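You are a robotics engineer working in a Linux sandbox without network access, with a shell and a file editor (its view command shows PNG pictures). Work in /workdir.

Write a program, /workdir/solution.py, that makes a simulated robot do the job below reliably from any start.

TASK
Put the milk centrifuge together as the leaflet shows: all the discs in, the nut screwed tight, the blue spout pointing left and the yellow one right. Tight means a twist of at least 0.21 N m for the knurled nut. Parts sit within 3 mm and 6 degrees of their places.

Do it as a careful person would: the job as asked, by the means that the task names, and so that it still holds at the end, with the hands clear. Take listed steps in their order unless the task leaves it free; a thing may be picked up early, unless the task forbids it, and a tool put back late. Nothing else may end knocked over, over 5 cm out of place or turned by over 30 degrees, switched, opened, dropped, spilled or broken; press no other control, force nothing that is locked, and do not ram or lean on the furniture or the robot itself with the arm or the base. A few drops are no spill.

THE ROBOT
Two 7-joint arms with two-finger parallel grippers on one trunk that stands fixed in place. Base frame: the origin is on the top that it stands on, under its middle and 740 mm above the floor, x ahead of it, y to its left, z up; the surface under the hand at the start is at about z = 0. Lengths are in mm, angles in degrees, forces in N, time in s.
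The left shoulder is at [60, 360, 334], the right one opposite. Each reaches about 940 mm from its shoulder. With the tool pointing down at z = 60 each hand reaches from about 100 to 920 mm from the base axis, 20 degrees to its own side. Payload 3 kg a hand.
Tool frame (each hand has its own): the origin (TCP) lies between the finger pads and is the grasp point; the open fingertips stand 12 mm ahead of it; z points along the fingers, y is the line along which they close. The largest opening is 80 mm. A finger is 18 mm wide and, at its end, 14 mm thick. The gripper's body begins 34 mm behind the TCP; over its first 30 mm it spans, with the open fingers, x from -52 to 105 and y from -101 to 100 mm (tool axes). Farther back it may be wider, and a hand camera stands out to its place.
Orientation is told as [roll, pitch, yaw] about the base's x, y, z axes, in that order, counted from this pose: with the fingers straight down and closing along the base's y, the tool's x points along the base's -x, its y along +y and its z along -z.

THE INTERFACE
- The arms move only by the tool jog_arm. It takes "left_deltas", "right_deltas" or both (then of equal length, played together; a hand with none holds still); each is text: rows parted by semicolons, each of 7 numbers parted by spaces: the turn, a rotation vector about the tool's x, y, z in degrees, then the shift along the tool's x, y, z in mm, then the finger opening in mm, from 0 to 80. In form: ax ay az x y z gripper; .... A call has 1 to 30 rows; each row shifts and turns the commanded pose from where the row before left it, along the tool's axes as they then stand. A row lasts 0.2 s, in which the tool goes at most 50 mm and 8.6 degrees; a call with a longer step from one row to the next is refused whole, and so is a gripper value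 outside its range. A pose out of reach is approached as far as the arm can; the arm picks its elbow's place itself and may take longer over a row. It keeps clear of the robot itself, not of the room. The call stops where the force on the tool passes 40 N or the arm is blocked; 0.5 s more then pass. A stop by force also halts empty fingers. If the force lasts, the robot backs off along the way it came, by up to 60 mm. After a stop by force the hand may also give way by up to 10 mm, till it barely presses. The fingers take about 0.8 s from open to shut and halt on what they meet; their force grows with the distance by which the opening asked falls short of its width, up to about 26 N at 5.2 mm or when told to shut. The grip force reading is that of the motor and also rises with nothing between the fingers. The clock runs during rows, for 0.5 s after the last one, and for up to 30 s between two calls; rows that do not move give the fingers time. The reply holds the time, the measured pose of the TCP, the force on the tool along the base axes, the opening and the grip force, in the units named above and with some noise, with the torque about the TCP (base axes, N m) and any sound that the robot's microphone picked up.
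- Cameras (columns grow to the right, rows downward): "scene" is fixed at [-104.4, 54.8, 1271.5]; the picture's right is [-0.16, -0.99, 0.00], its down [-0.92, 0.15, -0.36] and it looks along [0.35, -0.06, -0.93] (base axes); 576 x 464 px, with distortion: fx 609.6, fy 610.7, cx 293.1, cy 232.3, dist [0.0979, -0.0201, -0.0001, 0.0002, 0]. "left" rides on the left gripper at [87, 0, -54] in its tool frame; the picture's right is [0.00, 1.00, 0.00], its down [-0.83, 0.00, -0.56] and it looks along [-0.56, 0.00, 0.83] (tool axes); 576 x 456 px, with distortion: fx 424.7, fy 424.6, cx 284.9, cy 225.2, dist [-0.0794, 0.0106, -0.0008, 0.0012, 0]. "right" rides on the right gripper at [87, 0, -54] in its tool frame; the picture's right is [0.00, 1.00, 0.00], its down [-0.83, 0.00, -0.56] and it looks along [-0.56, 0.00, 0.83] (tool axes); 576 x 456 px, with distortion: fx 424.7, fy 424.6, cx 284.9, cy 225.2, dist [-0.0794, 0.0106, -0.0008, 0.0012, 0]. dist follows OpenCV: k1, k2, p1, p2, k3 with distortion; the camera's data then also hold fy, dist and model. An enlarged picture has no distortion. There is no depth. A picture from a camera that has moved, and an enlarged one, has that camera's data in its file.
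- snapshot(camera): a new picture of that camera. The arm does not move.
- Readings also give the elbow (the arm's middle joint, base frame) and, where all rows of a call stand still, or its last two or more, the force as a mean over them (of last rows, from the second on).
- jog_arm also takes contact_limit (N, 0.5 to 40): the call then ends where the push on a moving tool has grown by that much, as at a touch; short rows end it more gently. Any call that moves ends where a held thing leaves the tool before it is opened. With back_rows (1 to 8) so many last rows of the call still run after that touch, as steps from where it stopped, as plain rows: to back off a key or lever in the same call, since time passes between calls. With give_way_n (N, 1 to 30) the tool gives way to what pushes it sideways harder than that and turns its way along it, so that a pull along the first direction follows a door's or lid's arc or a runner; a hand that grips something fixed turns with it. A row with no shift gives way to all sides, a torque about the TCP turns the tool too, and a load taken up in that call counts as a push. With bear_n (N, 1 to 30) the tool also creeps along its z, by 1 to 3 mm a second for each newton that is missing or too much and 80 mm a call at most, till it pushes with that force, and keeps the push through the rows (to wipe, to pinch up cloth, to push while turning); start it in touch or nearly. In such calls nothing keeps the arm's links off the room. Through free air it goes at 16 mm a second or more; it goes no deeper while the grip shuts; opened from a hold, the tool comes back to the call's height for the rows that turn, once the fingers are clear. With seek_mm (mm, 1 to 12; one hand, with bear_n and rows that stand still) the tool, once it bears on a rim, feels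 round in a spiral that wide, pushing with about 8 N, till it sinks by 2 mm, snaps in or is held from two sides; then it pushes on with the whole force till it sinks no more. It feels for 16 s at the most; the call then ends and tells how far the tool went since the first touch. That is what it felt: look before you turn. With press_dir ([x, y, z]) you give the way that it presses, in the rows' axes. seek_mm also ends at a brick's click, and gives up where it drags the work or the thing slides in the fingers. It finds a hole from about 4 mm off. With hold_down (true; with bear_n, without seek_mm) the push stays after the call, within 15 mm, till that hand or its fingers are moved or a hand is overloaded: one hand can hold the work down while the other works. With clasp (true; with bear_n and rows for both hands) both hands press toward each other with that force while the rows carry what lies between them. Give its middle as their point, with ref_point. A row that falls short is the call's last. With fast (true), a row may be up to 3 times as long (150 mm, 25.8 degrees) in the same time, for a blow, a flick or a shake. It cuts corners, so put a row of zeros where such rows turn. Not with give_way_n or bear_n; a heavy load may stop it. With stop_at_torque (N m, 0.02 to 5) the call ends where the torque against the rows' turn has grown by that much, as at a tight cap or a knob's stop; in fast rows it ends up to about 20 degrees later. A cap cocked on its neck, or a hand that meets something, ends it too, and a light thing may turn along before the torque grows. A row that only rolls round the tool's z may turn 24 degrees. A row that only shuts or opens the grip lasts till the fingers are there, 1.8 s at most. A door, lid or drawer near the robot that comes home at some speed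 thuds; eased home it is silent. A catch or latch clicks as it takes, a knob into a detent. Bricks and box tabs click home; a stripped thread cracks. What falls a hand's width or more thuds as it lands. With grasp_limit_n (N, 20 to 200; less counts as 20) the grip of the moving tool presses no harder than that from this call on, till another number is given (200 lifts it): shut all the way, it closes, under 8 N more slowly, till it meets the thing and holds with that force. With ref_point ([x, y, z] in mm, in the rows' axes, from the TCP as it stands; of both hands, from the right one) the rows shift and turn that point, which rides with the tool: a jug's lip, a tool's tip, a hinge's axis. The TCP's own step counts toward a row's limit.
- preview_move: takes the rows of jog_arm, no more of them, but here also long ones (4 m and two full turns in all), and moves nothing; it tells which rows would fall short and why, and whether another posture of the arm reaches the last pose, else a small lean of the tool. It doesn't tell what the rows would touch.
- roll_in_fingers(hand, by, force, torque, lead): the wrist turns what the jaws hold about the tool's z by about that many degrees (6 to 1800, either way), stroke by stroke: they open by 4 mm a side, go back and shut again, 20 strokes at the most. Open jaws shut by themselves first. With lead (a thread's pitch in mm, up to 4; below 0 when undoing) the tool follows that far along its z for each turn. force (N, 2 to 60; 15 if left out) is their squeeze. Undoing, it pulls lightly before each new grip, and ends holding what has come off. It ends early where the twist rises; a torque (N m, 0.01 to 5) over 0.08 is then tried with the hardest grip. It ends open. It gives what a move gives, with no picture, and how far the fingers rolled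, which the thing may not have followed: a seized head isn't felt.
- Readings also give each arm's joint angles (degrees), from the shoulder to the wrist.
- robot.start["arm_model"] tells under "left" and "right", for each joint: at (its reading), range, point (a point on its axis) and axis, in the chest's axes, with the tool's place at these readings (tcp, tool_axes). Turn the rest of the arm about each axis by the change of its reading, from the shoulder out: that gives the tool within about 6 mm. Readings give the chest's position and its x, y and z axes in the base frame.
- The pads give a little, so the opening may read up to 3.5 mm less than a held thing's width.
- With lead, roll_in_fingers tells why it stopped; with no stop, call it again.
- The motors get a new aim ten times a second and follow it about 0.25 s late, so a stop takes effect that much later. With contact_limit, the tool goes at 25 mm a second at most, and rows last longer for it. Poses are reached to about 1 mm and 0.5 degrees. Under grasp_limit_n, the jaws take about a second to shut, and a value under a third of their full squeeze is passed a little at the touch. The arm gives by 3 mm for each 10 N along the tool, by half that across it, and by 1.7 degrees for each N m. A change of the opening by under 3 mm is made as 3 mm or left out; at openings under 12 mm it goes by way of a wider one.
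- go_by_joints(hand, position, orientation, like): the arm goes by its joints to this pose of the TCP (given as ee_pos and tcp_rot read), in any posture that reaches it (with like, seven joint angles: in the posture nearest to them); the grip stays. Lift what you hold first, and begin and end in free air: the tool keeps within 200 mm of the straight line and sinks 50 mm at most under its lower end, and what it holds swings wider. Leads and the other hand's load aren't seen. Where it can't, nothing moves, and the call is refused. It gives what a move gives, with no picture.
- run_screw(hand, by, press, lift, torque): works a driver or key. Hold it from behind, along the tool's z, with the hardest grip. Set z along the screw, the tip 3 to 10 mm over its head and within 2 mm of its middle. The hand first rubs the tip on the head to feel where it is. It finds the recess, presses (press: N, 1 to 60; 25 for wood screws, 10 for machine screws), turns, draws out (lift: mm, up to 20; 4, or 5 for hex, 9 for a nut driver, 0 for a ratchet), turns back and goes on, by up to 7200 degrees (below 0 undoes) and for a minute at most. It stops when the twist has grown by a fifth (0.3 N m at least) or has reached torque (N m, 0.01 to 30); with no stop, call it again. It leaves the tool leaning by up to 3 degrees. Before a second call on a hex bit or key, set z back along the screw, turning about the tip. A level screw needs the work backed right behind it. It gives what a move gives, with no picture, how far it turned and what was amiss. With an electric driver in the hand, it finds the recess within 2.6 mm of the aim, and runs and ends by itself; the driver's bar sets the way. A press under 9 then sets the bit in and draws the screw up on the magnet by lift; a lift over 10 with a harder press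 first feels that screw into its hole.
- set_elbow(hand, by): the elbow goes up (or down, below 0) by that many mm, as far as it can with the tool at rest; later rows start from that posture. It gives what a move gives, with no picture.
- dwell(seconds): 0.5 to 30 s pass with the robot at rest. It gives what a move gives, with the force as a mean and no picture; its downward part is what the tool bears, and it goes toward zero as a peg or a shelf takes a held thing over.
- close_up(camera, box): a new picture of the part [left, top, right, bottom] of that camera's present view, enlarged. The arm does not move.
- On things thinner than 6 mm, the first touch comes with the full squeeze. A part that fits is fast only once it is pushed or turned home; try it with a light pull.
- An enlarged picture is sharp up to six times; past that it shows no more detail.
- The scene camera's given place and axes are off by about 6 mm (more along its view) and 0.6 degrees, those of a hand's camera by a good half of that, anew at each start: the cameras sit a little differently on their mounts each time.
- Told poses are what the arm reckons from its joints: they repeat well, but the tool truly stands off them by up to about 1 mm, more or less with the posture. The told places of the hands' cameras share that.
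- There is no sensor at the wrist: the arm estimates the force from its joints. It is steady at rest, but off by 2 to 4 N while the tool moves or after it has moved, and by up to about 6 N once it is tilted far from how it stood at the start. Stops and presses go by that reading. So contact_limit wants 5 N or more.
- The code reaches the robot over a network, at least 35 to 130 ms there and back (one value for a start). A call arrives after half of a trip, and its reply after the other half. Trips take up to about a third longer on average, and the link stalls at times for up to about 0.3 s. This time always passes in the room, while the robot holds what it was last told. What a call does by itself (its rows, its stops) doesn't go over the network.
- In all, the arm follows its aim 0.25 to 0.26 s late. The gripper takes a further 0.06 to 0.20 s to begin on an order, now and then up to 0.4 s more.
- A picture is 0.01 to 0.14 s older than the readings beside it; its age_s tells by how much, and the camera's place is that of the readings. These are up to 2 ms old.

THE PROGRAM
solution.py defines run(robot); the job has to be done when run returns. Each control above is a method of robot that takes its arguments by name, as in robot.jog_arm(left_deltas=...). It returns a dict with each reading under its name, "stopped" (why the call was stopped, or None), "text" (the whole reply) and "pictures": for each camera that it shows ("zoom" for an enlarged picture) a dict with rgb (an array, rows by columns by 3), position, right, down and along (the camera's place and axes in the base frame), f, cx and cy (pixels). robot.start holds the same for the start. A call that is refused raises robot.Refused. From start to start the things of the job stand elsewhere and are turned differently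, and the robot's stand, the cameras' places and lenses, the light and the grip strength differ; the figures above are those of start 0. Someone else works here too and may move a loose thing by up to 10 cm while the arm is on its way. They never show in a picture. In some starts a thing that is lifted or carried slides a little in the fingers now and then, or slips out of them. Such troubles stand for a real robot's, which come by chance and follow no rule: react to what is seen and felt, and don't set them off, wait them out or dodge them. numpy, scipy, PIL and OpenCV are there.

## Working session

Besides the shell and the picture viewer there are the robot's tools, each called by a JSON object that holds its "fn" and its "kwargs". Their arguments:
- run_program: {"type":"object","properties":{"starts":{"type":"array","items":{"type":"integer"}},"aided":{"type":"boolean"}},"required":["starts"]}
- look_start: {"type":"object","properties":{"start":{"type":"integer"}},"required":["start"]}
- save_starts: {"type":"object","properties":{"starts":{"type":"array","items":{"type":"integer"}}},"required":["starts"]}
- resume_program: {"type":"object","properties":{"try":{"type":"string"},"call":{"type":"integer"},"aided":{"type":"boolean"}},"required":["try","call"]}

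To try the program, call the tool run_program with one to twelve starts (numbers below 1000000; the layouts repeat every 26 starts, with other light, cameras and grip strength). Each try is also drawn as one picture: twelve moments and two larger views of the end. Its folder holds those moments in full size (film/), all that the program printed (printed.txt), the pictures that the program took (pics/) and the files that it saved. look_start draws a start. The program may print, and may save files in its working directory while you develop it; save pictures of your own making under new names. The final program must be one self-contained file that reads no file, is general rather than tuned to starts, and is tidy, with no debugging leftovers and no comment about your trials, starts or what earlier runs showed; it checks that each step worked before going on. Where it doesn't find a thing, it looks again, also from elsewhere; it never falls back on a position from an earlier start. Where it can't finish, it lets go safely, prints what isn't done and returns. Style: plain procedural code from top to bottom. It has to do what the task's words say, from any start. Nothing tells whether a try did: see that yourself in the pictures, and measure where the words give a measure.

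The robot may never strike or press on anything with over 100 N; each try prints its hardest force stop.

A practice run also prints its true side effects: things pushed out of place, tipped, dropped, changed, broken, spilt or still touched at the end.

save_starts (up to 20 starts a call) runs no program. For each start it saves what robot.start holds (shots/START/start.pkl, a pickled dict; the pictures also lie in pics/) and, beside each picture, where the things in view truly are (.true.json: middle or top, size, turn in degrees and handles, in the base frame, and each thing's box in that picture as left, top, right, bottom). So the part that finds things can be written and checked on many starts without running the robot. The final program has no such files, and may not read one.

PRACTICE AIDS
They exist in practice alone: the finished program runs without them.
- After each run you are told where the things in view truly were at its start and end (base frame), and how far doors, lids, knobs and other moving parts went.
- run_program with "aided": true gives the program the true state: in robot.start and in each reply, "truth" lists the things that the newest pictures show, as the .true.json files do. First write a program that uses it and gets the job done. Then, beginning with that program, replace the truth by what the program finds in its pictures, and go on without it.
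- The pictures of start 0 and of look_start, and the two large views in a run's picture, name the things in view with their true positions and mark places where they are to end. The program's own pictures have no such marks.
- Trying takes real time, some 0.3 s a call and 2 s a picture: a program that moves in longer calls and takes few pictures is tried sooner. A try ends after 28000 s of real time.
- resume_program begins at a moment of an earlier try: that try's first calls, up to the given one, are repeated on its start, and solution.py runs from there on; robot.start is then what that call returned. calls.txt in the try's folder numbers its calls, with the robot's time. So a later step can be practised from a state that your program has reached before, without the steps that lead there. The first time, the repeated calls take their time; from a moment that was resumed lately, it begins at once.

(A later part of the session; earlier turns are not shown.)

```bash
cd /workdir; cat src/e_survey.py src/f_motion.py src/g_task.py
```

```text
# ---------------------------------------------------------------- finding things on the table

# Colours relative to the table top, as logarithms: red to green, blue to green, brightness.
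COLOURS = [('grey', 0, 0, -0.2), ('grey', 0.03, -0.05, 0.5), ('black', 0.02, 0.02, -0.85),
           ('red', 0.6, -0.22, -0.1), ('red', 1.1, -0.15, -0.3), ('gold', 0.26, -0.72, -0.2),
           ('wood', 0.25, -0.36, 0), ('blue', -0.33, 0.31, -0.1), ('green', -0.28, -0.24, -0.25)]
CELL, CHART_CORNER, CHART_SIZE = 2.0, np.array([40.0, -860.0]), (390, 860)


def table_colour(views):
    return np.median(np.vstack([view.rgb[::8, ::8].reshape(-1, 3) for view in views]), 0)


def colour_mask(view, colour):
    if not hasattr(view, 'colours'):
        c = np.log((cv2.blur(view.rgb, (2, 2)) + 4) / (now.table[view.camera] + 4))
        c = np.dstack([c[..., 0] - c[..., 1], c[..., 2] - c[..., 1], c.mean(2)])
        view.colours = np.argmin([length((c - known[1:]) * (1, 1, 0.35)) for known in COLOURS], 0)
    return np.array([known[0] == colour for known in COLOURS], np.float32)[view.colours]


def edge_mask(view, direction):
    """How surely an edge of about that direction in the picture lies at or next to each pixel."""
    if not hasattr(view, 'edges'):
        view.edges = [cv2.dilate(edge_strength(view, view.slopes, -dy, dx).astype(np.float32), np.ones((3, 3)))
                      for dx, dy, _ in heading(np.arange(0, 180, 15))]
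    return view.edges[round(np.degrees(np.arctan2(direction[1], direction[0])) / 15) % 12]


def chart(views, points, mask):
    """For each place on the table: the mean of mask(view, index) at the points, set out from there."""
    total = np.zeros(CHART_SIZE[::-1] + (2,), np.float32)
    for view in views:
        eye = eye_of(view)
        rays = np.array([(u, v, 1) for u in (0, view.free.shape[1]) for v in (0, view.free.shape[0])])
        rays = rays @ np.linalg.inv(view.lens).T @ eye[:3, :3].T
        cells = (eye[:2, 3] + rays[:, :2] * eye[2, 3] / np.maximum(-rays[:, 2:], 0.2) - CHART_CORNER) / CELL
        low, high = np.clip([cells.min(0), cells.max(0)], 0, CHART_SIZE).astype(int)
        free = view.free.astype(np.float32)
        for index, point in enumerate(points if np.all(high > low) else ()):
            origin = point + [*(CHART_CORNER + CELL * low), 0] - eye[:3, 3]
            warp = view.lens @ eye[:3, :3].T @ np.column_stack([CELL * X, CELL * Y, origin])
            total[low[1]:high[1], low[0]:high[0]] += cv2.warpPerspective(
                cv2.merge([mask(view, index) * free, free]), warp, tuple(map(int, high - low)),
                flags=cv2.WARP_INVERSE_MAP | cv2.INTER_LINEAR)
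    return total[..., 0] / np.maximum(total[..., 1], 0.8 * len(points))


def colour_chart(views, colour, points):
    masks = {id(view): colour_mask(view, colour) for view in views}
    return chart(views, points, lambda view, _: masks[id(view)])


def patch_points(part):
    return part.patch[0] * heading(np.arange(0, 360, 45)) + part.patch[1] * Z


def colour_share(views, part, T, points):
    """How much of the given points of a part has its colour."""
    right = seen = 0
    for view in views:
        places = pixels(view, apply(np.linalg.inv(eye_of(view)) @ T, points))
        right += (sample(colour_mask(view, part.colour), places) * sample(view.free, places)).sum()
        seen += sample(view.free, places).sum()
    return right / max(seen, 1)


def proposals(views, name):
    """Poses at which the views show something like that part, best first."""
    part, found = PARTS[name], []
    points, directions = outline(part, np.array([0.1, 0, 450]))
    chosen = np.flatnonzero(np.abs(directions[:, 2]) < 0.1)
    if 'spout' in name:
        chosen = chosen[length(points[chosen, :2]) < part.radius + 0.1]
    chosen = now.dice.permutation(chosen)[:45]
    for height in (0, ON_PEG) if 'disc' in name else (0,):
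        colour = colour_chart(views, part.colour, patch_points(part) + height * Z)
        for yaw in range(0, 180, 15) if name == 'tap' else (0,):
            T = pose(height * Z, turn(2, yaw))
            along = directions[chosen] @ T[:3, :3].T
            score = chart(views, apply(T, points[chosen]),
                          lambda view, index: edge_mask(view, along[index] @ view.told[:3, :3]))
            score *= np.minimum(colour + 0.3, 1)
            tops = np.argwhere((score == cv2.dilate(score, np.ones((9, 9)))) & (score > 0.15))
            found += [(score[j, i], pose([*(CHART_CORNER + CELL * np.array([i, j])), 0]) @ T) for j, i in tops]
    return [T for _, T in sorted(found, key=lambda item: -item[0])]


def showing(views, name, T):
    """The views that show a good share of the part."""
    part = PARTS[name]
    rim = np.vstack([part.radius * heading(np.arange(0, 360, 30)) + z * Z for z in (0, part.height)])
    return [view for view in views
            if sample(view.free, pixels(view, apply(np.linalg.inv(eye_of(view)) @ T, rim))).mean() > 0.6]


def spout_yaw(views, name, T):
    """The way that a spout points, roughly, from its colour."""
    tube = PARTS[name].bars[0]
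    top = apply(tube.pose, [(x, y, tube.half[2]) for x in (-10, 0, 10, 20) for y in (-8, 0, 8)])
    yaws = np.arange(0, 360, 3)
    shares = [colour_share(views, PARTS[name], T @ pose(0 * Z, turn(2, yaw)), top) for yaw in yaws]
    return yaws[np.argmax(sum(np.roll(shares, k) for k in range(-2, 3)))]


def examine(views, name, guess):
    """A thing of that name near the guess, with a score for how well the views bear it out."""
    views = showing(views, name, guess)
    part = PARTS[name]
    if 'spout' in name and views:
        guess = guess @ pose(0 * Z, turn(2, spout_yaw(views, name, guess)))
    spread = [2, 2, 0, 0, 0, 5 if part.bars else 0]
    if 'disc' in name and guess[2, 3] < ON_PEG - 5:
        spread[2:5] = 1.5, 4, 4
    T, support = locate(views, name, guess, spread)
    share = max((colour_share([view], part, T, patch_points(part)) for view in views), default=0)
    return Record(name=name, pose=T, score=support * min(share + 0.3, 1))


def overlaps(thing, others):
    return any(apart(thing.pose, other.pose) < 0.8 * max(PARTS[thing.name].radius, PARTS[other.name].radius, 25)
               for other in others)


def find(views, names, known):
    """As many of the named things as the views show apart from the known ones."""
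    options = []
    for name in dict.fromkeys(names):
        tried = []
        for T in proposals(views, name):
            guess = Record(name=name, pose=T)
            if len(tried) < 2 * names.count(name) + 3 and not overlaps(guess, known) and in_the_open(T) and all(
                    apart(T, other) > 8 or abs(T[2, 3] - other[2, 3]) > 5 for other in tried):
                tried.append(T)
                options.append(examine(views, name, T))
    found = []
    for thing in sorted(options, key=lambda thing: -thing.score):
        wanted = names.count(thing.name) > sum(other.name == thing.name for other in found)
        if wanted and thing.score > 0.24 and not overlaps(thing, found):
            found.append(thing)
    now.options=options
    return found


def in_the_open(T):
    """Whether a loose thing could stand there."""
    x, y, _ = apply(np.linalg.inv(now.leaflet), T[:3, 3])
    return (x < 0 or abs(y) > 210) and x < 200 and abs(y) < 635 and apart(T, now.machine) > 65


# ---------------------------------------------------------------- moving

class Setback(Exception):
    """A step did not go as it should."""


def call(control, **arguments):
    reply = getattr(now.robot, control)(**arguments)
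    now.reading.update(reply)
    if reply['stopped'] and 'contact_limit' not in arguments: note('STOPPED', control, reply['stopped'])
    if 'sound' in reply['text']: note('SOUND', [l for l in reply['text'].split('\n') if 'sound' in l])
    return reply


def joints(hand):
    return np.array(now.reading[hand + '_joint angles'], float)


def tool(hand):
    R = Rotation.from_euler('xyz', now.reading[hand + '_tcp_rot'], degrees=True).as_matrix()
    return pose(now.reading[hand + '_ee_pos'], R @ DOWN)


def width(hand):
    return now.reading[hand + '_width']


def look(hand):
    return view_of(hand, now.robot.snapshot(camera=hand)['pictures'][hand])


def rows_to(hand, goal, step):
    """Rows that lead the tool straight to the goal."""
    start = tool(hand)
    shift, swing = goal[:3, 3] - start[:3, 3], spin_of(start[:3, :3].T @ goal[:3, :3])
    count = int(max(length(shift) / step, length(swing) / min(step, 7))) + 1
    return [[*swing / count, *shift / count @ start[:3, :3] @ spin(swing * k / count), now.opening[hand]]
            for k in range(count)]


def as_deltas(hand, rows):
    return {hand + '_deltas': ';'.join(' '.join('%.3f' % v for v in row) for row in rows)}


def play(hand, rows, **options):
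    """Runs the rows; gives why they were stopped, or None."""
    for first in range(0, len(rows), 30):
        stopped = call('jog_arm', **as_deltas(hand, rows[first:first + 30]), **options)['stopped']
        if stopped:
            return stopped
    return None


def still(hand, count):
    return [[0, 0, 0, 0, 0, 0, now.opening[hand]]] * count


def jog(hand, goal, step=30, **options):
    return play(hand, rows_to(hand, goal, step), **options)


def reaches(hand, goal):
    """Whether the tool can go straight there."""
    return 'short' not in now.robot.preview_move(**as_deltas(hand, rows_to(hand, goal, 30)))['text']


def settle(hand, goal, within=0.6):
    """Brings the tool to the goal as exactly as the arm can."""
    for _ in range(4):
        jog(hand, goal, 20)
        if apart(tool(hand), goal) < within and abs(tool(hand)[2, 3] - goal[2, 3]) < 1.5:
            return
    if length(tool(hand)[:3, 3] - goal[:3, 3]) > 2.5:
        raise Setback('the %s hand does not get where it should' % hand)


def lower(hand, goal, gently):
    """Lowers the tool to the goal or until it touches, for the last few mm gently."""
    for _ in range(3):
        height = tool(hand)[2, 3]
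        stopped = height > goal[2, 3] + gently + 1 and jog(hand, raised(goal, gently), 3, contact_limit=9)
        stopped = stopped or jog(hand, goal, 1, contact_limit=6)
        note('   lower', (stopped or '')[:60], tool(hand)[2, 3] - goal[2, 3])
        if not stopped or tool(hand)[2, 3] < goal[2, 3] + gently + 1 or tool(hand)[2, 3] > height - 1:
            return


def set_fingers(hand, opening):
    now.opening[hand] = opening
    play(hand, still(hand, 3))


def posts_of(thing):
    """Upright posts (x, y, radius, top) that cover a thing."""
    part = PARTS[thing.name]
    corners = np.vstack([part.profile, (part.profile + np.roll(part.profile, 1, 0)) / 2])
    posts = [(0, 0, r, z) for r, z in corners
             if not np.any((corners[:, 0] >= r) & (corners[:, 1] >= z) & (corners.sum(1) > r + z))]
    posts += [(piece.pose[0, 3] + k * piece.half[0], 0, 1.3 * piece.half[1], piece.corners[:, 2].max())
              for piece in part.bars for k in (-0.8, -0.4, 0, 0.4, 0.8)]
    posts = np.array(posts, float)
    tops = apply(thing.pose, posts[:, [0, 1, 3]])
    return np.column_stack([tops[:, :2], posts[:, 2], tops[:, 2] + posts[:, 2] * length(thing.pose[:2, 2])])


def obstacles(without=()):
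    things = [thing for thing in now.loose + now.stack if not any(thing is other for other in without)]
    return np.vstack([now.fixtures] + [posts_of(thing) for thing in things])


def load_balls(name, grip):
    """Balls in the tool's frame round a part that is held with that pose."""
    part = PARTS[name]
    rims = [max(part.radius - 8, 0) * heading(np.arange(0, 360, 36)) + z * Z for z in (10, part.height - 6)]
    points = apply(grip, np.vstack(rims + [piece.corners for piece in part.bars]))
    return np.column_stack([points, np.full(len(points), 12)])


def riding(hand):
    """Balls round the fingers and what they hold."""
    if now.held and now.held.hand == hand:
        return np.vstack([finger_balls(width(hand)), load_balls(now.held.name, now.held.grip)])
    return finger_balls(width(hand))


def best_posture(hand, poses, posts):
    """The easiest posture for the first pose from which the arm goes on to the others.

    Gives its ease and the joint angles; the other arm is taken to be at rest.
    """
    q = postures(hand, poses[0])
    ease = -0.06 * np.abs(q[:, [0, 2, 4]]).sum(1) - 0.01 * np.abs(q - joints(hand)).sum(1)
    worst, here = np.full(len(q), 99.0), q
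    for T in poses:
        options = postures(hand, T)
        if len(options) == 0 or len(q) == 0:
            return -np.inf, None
        steps = length(here[:, None] - options)
        here = options[steps.argmin(1)]
        gap = gaps(hand, here, np.zeros((0, 4)), posts, RESTING)
        worst = np.minimum.reduce([worst, slack(here), gap[:, 0] - 2.5, 3 * gap[:, 1] + 3, 3 * gap[:, 2],
                                   70 - steps.min(1)])
    ease = np.where(worst > 1, ease + 20 * np.log(np.clip(worst, 1, 20)), -np.inf)
    return ease.max(), q[ease.argmax()]


def swing(hand, q, splits=2):
    """One move by the joints; where the robot finds no way it is tried in halves."""
    T = tool_at(hand, q)
    angles = Rotation.from_matrix(T[:3, :3] @ DOWN).as_euler('xyz', degrees=True)
    try:
        reply = call('go_by_joints', hand=hand, position=T[:3, 3].tolist(), orientation=angles.tolist(),
                     like=q.tolist())
    except now.robot.Refused:
        note('refused', hand, joints(hand), q)
        if splits == 0:
            note(now.robot.preview_move(**as_deltas(hand, rows_to(hand, T, 30)))['text'])
            return np.abs(joints(hand) - q).max() < 25 and reaches(hand, T) and not jog(hand, T, 20)
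        return swing(hand, (joints(hand) + q) / 2, splits - 1) and swing(hand, q, splits - 1)
    if reply['stopped']:
        raise Setback('the %s arm was stopped on its way: %s' % (hand, reply['stopped']))
    return True


def travel(hand, q):
    """Takes the arm to that posture, clear of everything, with the other one out of the way."""
    if q is not RESTING:
        rest(OTHER[hand])
    for _ in range(3):
        route = way(hand, q, riding(hand), obstacles())
        if route and all(swing(hand, piece) for goal in route for piece in pieces(hand, joints(hand), goal)):
            return
    raise Setback('the %s arm finds no way' % hand)


def rest(hand):
    if np.abs(joints(hand) - RESTING).max() > 12:
        travel(hand, RESTING)


# ---------------------------------------------------------------- getting to know the place

def look_down(hand, place, height):
    """A view from straight above the place, or None if the hand cannot get there."""
    options = []
    for yaw in range(-180, 180, 30):
        R = pointing(yaw, 34)
        ease, q = best_posture(hand, [pose([*place, height] - R @ now.mounts[hand][:3, 3], R)], obstacles())
        options.append((ease - 0.15 * abs(yaw), q))
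    for ease, q in sorted(options, key=lambda option: -option[0])[:2]:
        if ease > -20:
            with suppress(Setback):
                travel(hand, q)
                return look(hand)
    return None


def find_machine():
    for hand, y in (('left', 0), ('right', -100), ('left', 200), ('right', -300)):
        view = look_down(hand, (320, y), 520)
        if view is not None:
            now.table[hand] = table_colour([view])
            for T in proposals([view], 'machine')[:3]:
                T, support = locate([view], 'machine', T, (3, 3, 4, 0, 0, 0))
                if support > 0.2 and colour_share([view], PARTS['machine'], T, patch_points(PARTS['machine'])) > 0.5:
                    return raised(T, -T[2, 3])
    raise Setback('the machine is not to be seen')


def calibrate(hand):
    """Finds how the hand's camera sits, from views of the machine with the hand turned about."""
    facing = np.degrees(np.arctan2(*(now.machine[:3, 3] - MIRROR[hand] @ SHOULDER)[1::-1]))
    views = []
    for choices in ([(330, 0, 20), (300, 0, 25), (300, 30, 20), (300, -30, 20)],
                    [(235, yaw, 0) for yaw in (-105, -90, -70, -50)],
                    [(235, 0, 0)],
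                    [(235, yaw, 0) for yaw in (105, 90, 70, 50)]):
        for height, yaw, pitch in choices:
            T = pose(now.machine[:3, 3] + height * Z, pointing(facing + yaw, pitch))
            ease, q = best_posture(hand, [T], obstacles())
            if ease > 5:
                travel(hand, q)
                views.append(look(hand))
                break
    sightings = [locate([view], 'machine', now.machine, (6, 6, 4, 0, 0, 0))[0][:3, 3] for view in views]
    middle = np.mean(sightings, 0) * (1, 1, 0)
    x, support = match(views, PARTS['machine'],
                       lambda x, view: np.linalg.inv(view.told @ nudge(x)) @ pose(middle + [x[6], x[7], 0]),
                       (3, 3, 3, 0.3, 0.3, 0.3, 2, 2))
    note('calibrated', hand, len(views), x, support, middle[:2] + x[6:])
    if len(views) < 3 or support < 0.25:
        raise Setback('the %s camera could not be calibrated' % hand)
    now.corrections[hand] = nudge(x)
    now.machine[:2, 3] = middle[:2] + x[6:]
    return views


def machine_yaw(views):
    """The way that the machine is turned, from the bolts in its foot."""
    yaws = np.arange(-30, 30.1, 0.5)
    bright = np.zeros(len(yaws))
    for view in views:
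        bolts = now.machine[:3, 3] + 62 * heading(yaws[:, None] + (45, 135, 225, 315)) + 12 * Z
        places = pixels(view, apply(np.linalg.inv(eye_of(view)), bolts))
        red = cv2.GaussianBlur(view.rgb[..., 0] * view.free, (0, 0), 2)
        bright += sample(red, places).sum(1)
    return yaws[bright.argmax()]


def box(T, low, high):
    """The six planes (normal, distance) round a box."""
    normals = np.vstack([T[:3, :3].T, -T[:3, :3].T])
    return np.column_stack([normals, np.concatenate([high, -np.array(low)]) + normals @ T[:3, 3]])


def wooden_things(views):
    """The solids and posts of the peg board and of the block."""
    wood = (colour_chart(views, 'wood', np.array([10 * Z])) > 0.5).astype(np.uint8)
    wood = cv2.morphologyEx(wood, cv2.MORPH_OPEN, np.ones((3, 3)))
    solids, posts = [], []
    for contour in cv2.findContours(wood, cv2.RETR_EXTERNAL, cv2.CHAIN_APPROX_NONE)[0]:
        middle, size, yaw = cv2.minAreaRect(contour)
        T, half = pose([*(CHART_CORNER + CELL * np.array(middle)), 0], turn(2, yaw)), CELL * np.array(size) / 2
        if half.min() > 18 and in_the_open(T):
            note('wood', T[:2, 3], 2 * half, yaw)
            solids.append(box(T, [*-half, -50], [*half, 10]))
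            counts = np.maximum(np.round(half / 41), 1)
            posts += [(*apply(T, (x, y, 0))[:2], 17, 36) for x in 82 * (np.arange(counts[0]) - counts[0] / 2 + 0.5)
                      for y in 82 * (np.arange(counts[1]) - counts[1] / 2 + 0.5)]
    return solids, posts


def survey():
    """Calibrates the cameras, and finds the machine, the parts and all that is in the way."""
    walls = [np.array([[-1.0, 0, 0, -860]]), np.array([[0.0, 1, 0, -600]])]
    now.solids = walls + [box(np.eye(4), (560, -600, 0), (860, 600, 290))]
    now.fixtures = np.array([(310, y, 90, 170) for y in (-200, -100, 0, 100)], float)
    for hand in HANDS:
        jog(hand, raised(tool(hand), np.clip(450 - tool(hand)[2, 3], 0, 150)))
    now.machine = find_machine()
    x, y, _ = now.machine[:3, 3]
    walls[1][0, 3] = y - 710
    now.fixtures = np.array([(x, y, 70, 85), (x, y, 10, 160)])
    views, near_views = [], []
    for hand, side in zip(HANDS, (1, -1)):
        near_views += calibrate(hand)
        own = [look_down(hand, (ahead, y + side * aside), 520)
               for ahead, aside in ((290, 150), (560, 150), (560, 430), (290, 430))]
        own = [view for view in own if view is not None]
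        now.table[hand] = table_colour(own or near_views[-3:])
        views += own
    now.machine[:3, :3] = turn(2, machine_yaw(near_views))
    now.leaflet, support = locate(views, 'leaflet', pose([x + 292, y - 8, 0]), (15, 15, 0, 0, 0, 1.5))
    note('machine yaw', yaw_of(now.machine), 'leaflet', now.leaflet[:2, 3], support)
    face = PARTS['leaflet'].bars[0].pose
    tent = np.vstack([box(now.leaflet, (-3, -213, 0), (200, 213, 272)),
                      box(now.leaflet @ face, (-200, -300, -300), (200, 300, 3))[2]])
    solids, pegs = wooden_things(views)
    now.solids = walls + [tent] + solids
    body = [(0, 0, 70, 12), (0, 0, 54, 72), (-48, -18, 17, 55), (-48, 0, 17, 55), (-48, 18, 17, 55)]
    cord = [(ahead, 0, 9, top) for ahead, top in ((60, 32), (75, 30), (90, 24), (105, 14), (120, 10), (135, 10), (150, 10))]
    now.fixtures = np.array([(*apply(now.machine, (a, b, 0))[:2], r, top) for a, b, r, top in body + cord] + pegs)
    now.stack = [Record(name='machine', pose=now.machine)]
    now.loose = find(views, ORDER, [])
    note('found', [(thing.name, *thing.pose[:3, 3].round().tolist(), round(float(thing.score), 2)) for thing in now.loose])
```

```bash
cd /workdir; cat src/h_pick.py src/i_place.py src/z_dev.py; cat lab.py
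```

```text
# ---------------------------------------------------------------- keeping track of the loose parts

def nearer_hand(place):
    return 'left' if place[1] > 0 else 'right'


def missing():
    """The names of the parts whose whereabouts are not known."""
    names = list(ORDER)
    for thing in now.stack[1:] + now.loose + ([now.held] if now.held else []):
        names.remove(thing.name)
    return names


def forget(thing):
    now.loose = [other for other in now.loose if other is not thing]


def search(hints):
    """Looks for the missing parts, first where the hints say and then all over the table."""
    y = now.machine[1, 3]
    around = [hint + 130 * heading(angle)[:2] for hint in hints for angle in (0, 90, 180, 270)]
    all_over = [(ahead, y + aside) for aside in (-480, -240, 0, 240, 480) for ahead in (250, 520)]
    for place in [*hints, *around, *all_over]:
        if not missing():
            return
        hand = nearer_hand(place)
        view = look_down(hand, place, 430) or look_down(OTHER[hand], place, 430)
        if view:
            found = find([view], missing(), now.loose + now.mistaken)
            note('search', np.array(place), missing(), [(t.name, t.pose[:3, 3], round(float(t.score), 2)) for t in found])
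            now.loose += found


def review(hand, thing):
    """Makes sure that a thing and its neighbours still are where they were; says whether they are."""
    view = look_down(hand, thing.pose[:2, 3], 430)
    moved = []
    for other in now.loose if view else ():
        if apart(other.pose, thing.pose) < 170 + PARTS[other.name].radius and showing([view], other.name, other.pose):
            seen = examine([view], other.name, other.pose)
            if seen.score < 0.2 or apart(seen.pose, other.pose) > 6:
                note('moved?', other.name, other.pose[:3, 3], seen.pose[:3, 3], seen.score)
                moved.append(other)
    for other in moved:
        forget(other)
    if moved:
        search([other.pose[:2, 3] for other in moved])
    return not moved


def measure(view, thing, spread):
    """Measures a loose thing anew from close by."""
    swivel = 3 * bool(PARTS[thing.name].bars)
    T, support = locate([view], thing.name, thing.pose, (spread, spread, 1, 1.5, 1.5, swivel))
    note('measured', thing.name, T[:3, 3], (T - thing.pose)[:3, 3], 'tilt', tilt_of(T), support)
    for height in (0, ON_PEG):
        if abs(T[2, 3] - height) < 3 and tilt_of(T) < 3.5:
            level = pose([*T[:2, 3], height], turn(2, yaw_of(T)))
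            T, support = locate([view], thing.name, level, (1, 1, 0.2, 0, 0, swivel))
            note('   level', T[:3, 3], support)
    remember(view, thing.name, T)
    if support < 0.22:
        forget(thing)
        now.hints = [thing.pose[:2, 3]]
        raise Setback('the %s is not where it was' % thing.name)
    thing.pose = T


# ---------------------------------------------------------------- picking up

HOVER = 65


def seat_of(name):
    """Where the next part of that name belongs."""
    height = HANDLING[name].seat + 3.5 * sum(thing.name == name for thing in now.stack)
    yaw = yaw_of(now.machine) + (-90 if name == 'yellow spout' else 90)
    return pose(now.machine[:3, 3] + height * Z, turn(2, yaw))


def grips(name, ahead):
    """The ways to hold a part: its pose in the tool's frame and the width between the pads."""
    how = HANDLING[name]
    for side in (1, -1) if how.out else (1,):
        for yaw in range(0, 360, 90 if name == 'tap' else 15):
            R = turn(2, yaw)
            T = pose(R @ (-ahead, side * how.out, how.height),
                     R @ turn(0, -side * how.lean) @ pointing(0, 42 * (name == 'ring')))
            if 'spout' not in name or abs(wrap(yaw + side * 90)) > 35:
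                yield np.linalg.inv(T), 43 if name == 'tap' and yaw % 180 else how.width


def lowest(name, grip, seat):
    """The lowest height of a held part's foot at which the hand is clear of the machine."""
    if name == 'ring':
        return seat[2, 3] + 1.5
    if name == 'blue spout':
        return 133 - apply(np.linalg.inv(grip), FINGER_AHEAD * Z)[2]
    return 127 - np.linalg.inv(grip)[2, 3]


def placing(hand, name, grip):
    """The easiest way to bring a held part to its seat: the ease, the posture over it and the seat."""
    options = []
    for yaw in {'tap': (0, 180), 'blue spout': (0,), 'yellow spout': (0,)}.get(name, range(0, 360, 30)):
        seat = seat_of(name) @ pose(0 * Z, turn(2, yaw))
        low = raised(seat, max(lowest(name, grip, seat) - seat[2, 3], 0)) @ np.linalg.inv(grip)
        high = raised(seat, max(HANDLING[name].entry, 158) + 30 - seat[2, 3]) @ np.linalg.inv(grip)
        options.append((*best_posture(hand, [high, low], obstacles(now.stack)), seat))
    return max(options, key=lambda option: option[0])


def finger_room(T, opening, posts):
    """The gap between the open fingers at T and what stands round them."""
    balls = finger_balls(opening)
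    middles = apply(T, balls[:, :3])
    under = (middles[:, 2] - balls[:, 3]).min() + 2.5
    return min(room_gap(middles, balls[:, 3], posts), 10 * under if under < 0 else 99)


def pick_plans(thing):
    """Ways to pick a thing up, best first. Where room is short, the hand may stand off its middle."""
    how, posts = HANDLING[thing.name], obstacles([thing])
    plans, places = [], {}
    for ahead in (0,) if how.out else (0, 5):
        for index, (grip, span) in enumerate(grips(thing.name, ahead)):
            T, opening = thing.pose @ np.linalg.inv(grip), span + how.opening - how.width
            room = finger_room(T, opening, posts)
            for hand in HANDS:
                if length(T[:3, 3] - MIRROR[hand] @ SHOULDER) > 900:
                    continue
                ease, q = best_posture(hand, [raised(T, HOVER), T], posts)
                kind = (hand, index if PARTS[thing.name].bars else round(grip[1, 3]))
                if ease > -np.inf and kind not in places:
                    places[kind] = placing(hand, thing.name, grip)[0]
                if ease > -np.inf and places[kind] > -np.inf:
                    ease += 0.5 * places[kind] + 2 * min(room, 8) + 10 * min(room, 0) - 3 * ahead - (span - how.width)
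                    plans.append(Record(hand=hand, grip=grip, span=span, opening=opening, posture=q, ease=ease,
                                        room=room))
        if any(plan.ease > 50 for plan in plans):
            break
    return sorted(plans, key=lambda plan: -plan.ease)


def holds(hand, span):
    """Whether the fingers have shut on something of that width."""
    return max(span - 5, 0.4 * span) < width(hand) < span + 2.5


def check_grip(view, covers=()):
    """Measures how the held part sits in the fingers."""
    held = now.held
    guess, swivel = view.tool @ held.grip, bool(PARTS[held.name].bars)
    frame = dict(covers=covers, axes=view.tool[:3, :3], pivot=np.linalg.inv(held.grip)[:3, 3])
    T, support = locate([view], held.name, guess, (0.2, 0.2, 0.2, 0.15, 0.15, 0), **frame)
    slid, better = locate([view], held.name, guess, (2, 0.7, 3, 1.5, 4, 2 * swivel), **frame)
    note('in hand', held.name, 'same', support, 'slid', better, (np.linalg.inv(view.tool) @ slid - held.grip)[:3, 3], spin_of((np.linalg.inv(view.tool) @ slid @ np.linalg.inv(held.grip))[:3, :3]), width(held.hand))
    if better > 1.15 * support + 0.02:
        T, support = slid, better
    remember(view, held.name, T)
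    if support < 0.17 or width(held.hand) < 0.4 * held.span:
        raise Setback('the %s has slipped' % held.name)
    held.grip = np.linalg.inv(view.tool) @ T


def approach(thing):
    """Brings a hand over the thing; gives the plan that it follows."""
    plans = pick_plans(thing)
    if plans and not review(plans[0].hand, thing):
        raise Setback('something has been moved')
    for plan in plans[:12:3]:
        with suppress(Setback):
            note('plan', thing.name, plan.hand, plan.posture, plan.ease, plan.room)
            travel(plan.hand, plan.posture)
            if reaches(plan.hand, thing.pose @ np.linalg.inv(plan.grip)):
                return plan
    raise Setback('no hand gets to the %s' % thing.name)


def pick(thing):
    name, plan = thing.name, approach(thing)
    hand, clear = plan.hand, PARTS[name].height + FINGER_AHEAD + 5 - HANDLING[name].height
    set_fingers(hand, plan.opening)
    measure(look(hand), thing, 3)
    jog(hand, raised(thing.pose @ np.linalg.inv(plan.grip), clear))
    measure(look(hand), thing, 1)
    goal = thing.pose @ np.linalg.inv(plan.grip)
    settle(hand, raised(goal, clear))
    lower(hand, goal, 3)
    note('down', (tool(hand) - goal)[:3, 3], now.reading[hand + '_force'])
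    if tool(hand)[2, 3] > goal[2, 3] + 5:
        raise Setback('the fingers do not get down to the %s' % name)
    set_fingers(hand, 0)
    note('shut', width(hand), now.reading[hand + '_grip_force'], now.reading[hand + '_force'])
    if not holds(hand, plan.span):
        set_fingers(hand, plan.opening)
        raise Setback('the fingers have missed the %s' % name)
    view = look(hand)
    T, support = locate([view], name, thing.pose, (1, 1, 0.2, 0.2, 0.2, 1.5 * bool(PARTS[name].bars)))
    forget(thing)
    now.held = Record(name=name, hand=hand, span=plan.span, grip=np.linalg.inv(view.tool) @ T, home=T)
    note('gripped', now.held.grip[:3, 3], (T - thing.pose)[:3, 3], support)
    remember(view, name, T)
    if jog(hand, raised(tool(hand), 22), 4) or jog(hand, raised(tool(hand), HOVER - 22), 15):
        raise Setback('the %s does not come up' % name)
    check_grip(look(hand))


def release():
    """Opens the fingers a little and draws the hand up."""
    hand = now.held.hand
    set_fingers(hand, min(now.held.span + 9, 80))
    now.held = None
    jog(hand, raised(tool(hand), 25), 5)
    jog(hand, raised(tool(hand), 40))


def put_aside(avoid=()):
    """Stands the held part on a free spot of the table."""
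    held, part = now.held, PARTS[now.held.name]
    posts = np.vstack([obstacles(), *avoid])
    reach = max([part.radius + 30] + [piece.corners[:, 0].max() + 10 for piece in part.bars])
    spots = np.array([(x, now.machine[1, 3] + y, 0) for x in range(200, 620, 20) for y in range(-540, 541, 20)])
    room = room_gap(spots[:, None] + 5 * Z, np.array([reach]), np.vstack([posts, ROBOT_POSTS]))
    worth = np.minimum(room, 50) - 0.08 * length(spots - held.home[:3, 3]) - 999 * (room < 5)
    for spot in spots[np.argsort(-worth)[:60:5]]:
        options = []
        for yaw in range(0, 360, 30):
            T = pose(spot, turn(2, yaw)) @ np.linalg.inv(held.grip)
            options.append((*best_posture(held.hand, [raised(T, HOVER), T], obstacles()), T))
        ease, q, T = max(options, key=lambda option: option[0])
        if ease > 10:
            travel(held.hand, q)
            jog(held.hand, raised(T, 12))
            lower(held.hand, raised(T, -3), 6)
            now.loose.append(Record(name=held.name, pose=T @ held.grip))
            return release()
    raise Setback('there is no room to put the %s down' % held.name)


def fetch(name):
    """Picks up a part of that name, after moving away whatever leans on it."""
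    if name in missing():
        search(now.hints)
    things = [thing for thing in now.loose if thing.name == name]
    if not things:
        raise Setback('the %s is not to be found' % name)
    thing = max(things, key=lambda thing: thing.pose[2, 3] + 5 * now.dice.random() * now.retries)
    for other in now.loose:
        overlap = PARTS[name].radius + PARTS[other.name].radius - apart(thing.pose, other.pose)
        if other is not thing and overlap > 1 and other.pose[2, 3] > thing.pose[2, 3] + 1.5:
            pick(other)
            put_aside()
    pick(thing)


# ---------------------------------------------------------------- putting in place

def stack_covers():
    return [(PARTS[thing.name], thing.pose) for thing in now.stack[:1] + now.stack[1:][-3:]]


def screw_down(hand):
    """Runs the nut down its thread until it is tight."""
    for _ in range(6):
        reply = call('roll_in_fingers', hand=hand, by=1200, force=15, torque=0.34, lead=1.5)
        now.opening[hand] = width(hand)
        note('rolled', reply['stopped'], reply['text'][-120:].replace('\n', '; '), tool(hand)[:3, 3])
        if 'torque asked' in reply['text']:
            return
    raise Setback('the nut does not get tight')


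def sits(hand, name, seat):
    """The pose of a part that was let go over its seat, and whether it sits right."""
    swivel = 3 * bool(PARTS[name].bars)
    view = look(hand)
    T, support = locate([view], name, seat, (1.5, 1.5, 3, 1.5, 1.5, swivel), stack_covers())
    note('seated', name, (T - seat)[:3, 3], 'tilt', tilt_of(T), 'yaw', wrap(yaw_of(T) - yaw_of(seat)), support)
    remember(view, name, T)
    level, level_support = locate([view], name, seat, (1.5, 1.5, 0.2, 0, 0, swivel), stack_covers())
    note('   level', (level - seat)[:3, 3], level_support)
    if HANDLING[name].out > 40 or name in ('float', 'tap'):
        top = look_down(hand, seat[:2, 3], seat[2, 3] + PARTS[name].height + 190)
        if top:
            T2, support2 = locate([top], name, level, (1.5, 1.5, 0.2, 0, 0, swivel), stack_covers())
            note('   top', (T2 - seat)[:3, 3], wrap(yaw_of(T2) - yaw_of(seat)), support2)
            remember(top, name, T2)
    return level, support > 0.2 and abs(T[2, 3] - seat[2, 3]) < 3.5 and tilt_of(T) < 4


def place():
    held = now.held
    hand, name, how = held.hand, held.name, HANDLING[held.name]
    ease, q, seat = placing(hand, name, held.grip)
    note('place', name, q, ease)
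    if ease == -np.inf:
        raise Setback('the %s cannot be put in with this grip' % name)
    travel(hand, q)
    view = look(hand)
    check_grip(view)
    if name in ('float', 'tap'):
        under = now.stack[-1]
        under.pose, support = locate([view], under.name, under.pose, (1, 1, 0.2, 0, 0, 0),
                                     [(PARTS[name], view.tool @ held.grip)])
        note('under', (under.pose - now.machine)[:3, 3], support)
        seat[:2, 3] = under.pose[:2, 3]

    def at(height):
        return raised(seat, height - seat[2, 3]) @ np.linalg.inv(held.grip)

    floor = lowest(name, held.grip, seat)
    top = max(how.entry + 4, floor + 4, 162 if name in ('base', 'hood') else 0)
    end = max(floor, how.entry - 4 if name == 'nut' else seat[2, 3] - 2.5)
    home = max(floor, how.entry if name == 'nut' else seat[2, 3])
    for miss in [np.zeros(3), np.zeros(3), *1.5 * heading(np.arange(0, 360, 90))]:
        settle(hand, at(top))
        check_grip(look(hand), stack_covers())
        settle(hand, pose(miss) @ at(top))
        lower(hand, pose(miss) @ at(end), 2)
        T = tool(hand) @ held.grip
        note('lowered', T[:3, 3] - seat[:3, 3], 'home', home - seat[2, 3], now.reading[hand + '_force'])
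        if T[2, 3] < home + 3:
            break
    else:
        raise Setback('the %s does not go in' % name)
    if name == 'nut':
        screw_down(hand)
    release()
    T, right = sits(hand, name, seat)
    note('RIGHT' if right else 'WRONG')
    now.stack.append(Record(name=name, pose=T))


# ---------------------------------------------------------------- the whole job

def back_off():
    """After a setback: draws the hands up, and puts down what is still held."""
    for hand in HANDS:
        if tool(hand)[2, 3] < 300:
            jog(hand, raised(tool(hand), 50), 8)
    if now.held:
        hand = now.held.hand
        if width(hand) < 0.4 * now.held.span:
            now.held, now.hints = None, [tool(hand)[:2, 3]]
        else:
            put_aside()


def assemble(name):
    for now.retries in range(7):
        try:
            if now.retries:
                back_off()
            fetch(name)
            return place()
        except Setback as trouble:
            note('SETBACK', trouble)
            last = trouble
    raise last


def begin(robot):
    now.robot, now.reading, now.dice = robot, dict(robot.start), np.random.default_rng(0)
    now.limits = np.array(robot.start['arm_model']['right']['range'], float)
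    now.mounts = {hand: np.linalg.inv(tool(hand)) @ told_pose(robot.start['pictures'][hand]) for hand in HANDS}
    now.corrections = {hand: np.eye(4) for hand in HANDS}
    now.opening = {hand: 80 for hand in HANDS}
    now.table, now.held = {}, None
    now.loose, now.stack, now.hints, now.mistaken = [], [], [], []


def run(robot):
    begin(robot)
    survey()
    for name in ORDER:
        assemble(name)
    for hand in HANDS:
        rest(hand)


# ---------------------------------------------------------------- development only
import pickle, time, os, traceback
np.set_printoptions(precision=1, suppress=True, linewidth=200)
LOG, SAID, VIEWS = [], [], []
NOTES = open('notes.txt', 'w')
CALLS = [0]


def note(*items):
    words = ['%d|%.0f' % (CALLS[0], now.reading['time']), *['%.2f' % v if isinstance(v, (float, np.floating)) else v for v in items]]
    print(*words, file=NOTES, flush=True)
    if items[0] in ('SETBACK', 'WRONG', 'SOUND') and len(SAID) < 8:
        SAID.append(1)
        print(*words)


def remember(view, name, T):
    LOG.append(dict(call=view.call, camera=view.camera, told=view.told, name=name, pose=T, tool=view.tool, eye=eye_of(view), width=width(view.camera),
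                    held=now.held and now.held.name, stack=[(t.name, t.pose) for t in now.stack]))


class Counted:
    def __init__(self, robot):
        self.robot, self.start, self.Refused = robot, robot.start, robot.Refused

    def __getattr__(self, name):
        def counted(**kw):
            reply = getattr(self.robot, name)(**kw)
            CALLS[0] += 1
            return reply
        return counted


plain_look = look


def look(hand):
    view = plain_look(hand)
    view.call = CALLS[0]
    VIEWS.append(dict(call=view.call, camera=hand, width=width(hand), joints=joints(hand)))
    return view


STATES = {}


def checkpoint():
    state = {k: v for k, v in vars(now).items() if k not in ('robot', 'options')}
    state['reading'] = {k: v for k, v in now.reading.items() if k != 'pictures'}
    STATES[CALLS[0]] = pickle.dumps(state)


plain_assemble, plain_run = assemble, run


def assemble(name):
    checkpoint()
    if len(now.stack) == 1: print('missing', missing())
    if len(now.stack) > STOP_AFTER:
        raise SystemExit
    note('=====', name)
    plain_assemble(name)


def run(robot):
    try:
        if RESUME:
            vars(now).update(pickle.loads(RESUME[1]))
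            CALLS[0] = RESUME[0]
            now.robot = Counted(robot)
            for name in ORDER[len(now.stack) - 1:]:
                assemble(name)
            for hand in HANDS:
                rest(hand)
        else:
            plain_run(Counted(robot))
    except SystemExit:
        pass
    except Exception:
        print(traceback.format_exc()[-400:])
        note(traceback.format_exc())
    pickle.dump(dict(log=LOG, states=STATES, views=VIEWS), open('log.pkl', 'wb'))
"""offline access to logged runs, with all of the sources loaded"""
import pickle,time,sys,json,glob,os
from PIL import Image
import tl
for f in sorted(glob.glob('src/*.py')):
    if 'z_dev' not in f: exec(compile(open(f).read(),f,'exec'))
np.set_printoptions(precision=1,suppress=True,linewidth=190)
def note(*a): pass
def remember(*a): pass
def eye_of(view): return view.eye if hasattr(view,'eye') else view.told@now.corrections[view.camera]
RUNS={0:'010_start0',**{s:f'015_start{s}' for s in (1,2,3,4)},**{s:f'016_start{s}' for s in range(6,18)}}
def log_of(run): return pickle.load(open(f'runs/{run}/log.pkl','rb'))
def load_state(run,call=None):
    st=log_of(run)['states'];vars(now).update(dict(hints=[],mistaken=[],retries=0));vars(now).update(pickle.loads(st[min(st) if call is None else call]));return min(st) if call is None else call
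def snaps(run):
    cs=[int(l.split()[0]) for l in open(f'runs/{run}/calls.txt') if 'snapshot' in l]
    fs=sorted(glob.glob(f'runs/{run}/pics/*.png'),key=lambda f:int(f.split('/')[-1].split('_')[0]))[3:]
    return dict(zip(cs[::-1],fs[::-1]))
def view_at(run,call,w=80,S=None):
    f=(S or snaps(run))[call];h=f.split('_')[-1][:-4];now.reading[h+'_width']=w
    v=view_of(h,tl.load(f));v.eye=v.told@now.corrections[h];v.call=call;return v
def survey_views(run):
    c=load_state(run);S=snaps(run);vs=[view_at(run,k,80,S) for k in sorted(S) if k<=c]
    return [v for v in vs if v.told[2,3]>500][1:]
def overlay(view,items,scale=1,crop=None,covers=(),colour=(255,0,255)):
    im=np.clip(view.rgb,0,255).astype(np.uint8)
    im=cv2.resize(im,None,fx=scale,fy=scale,interpolation=cv2.INTER_CUBIC);ps=[]
    for name,T in items:
        Tc=np.linalg.inv(eye_of(view))@T
        p,n=seen_edges(view,PARTS[name],Tc,covers)
        if not len(p): continue
        for u in (pixels(view,apply(Tc,p))+0.5)*scale-0.5:
            ps.append(u);cv2.circle(im,(int(round(u[0])),int(round(u[1]))),0 if scale>=3 or scale<1 else 1,colour,-1)
    if crop and ps:
        c=(np.min(ps,0)+np.max(ps,0))/2;x0=int(np.clip(c[0]-crop/2,0,im.shape[1]-crop));y0=int(np.clip(c[1]-crop/2,0,im.shape[0]-crop));im=im[y0:y0+crop,x0:x0+crop]
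    return np.ascontiguousarray(im)
```

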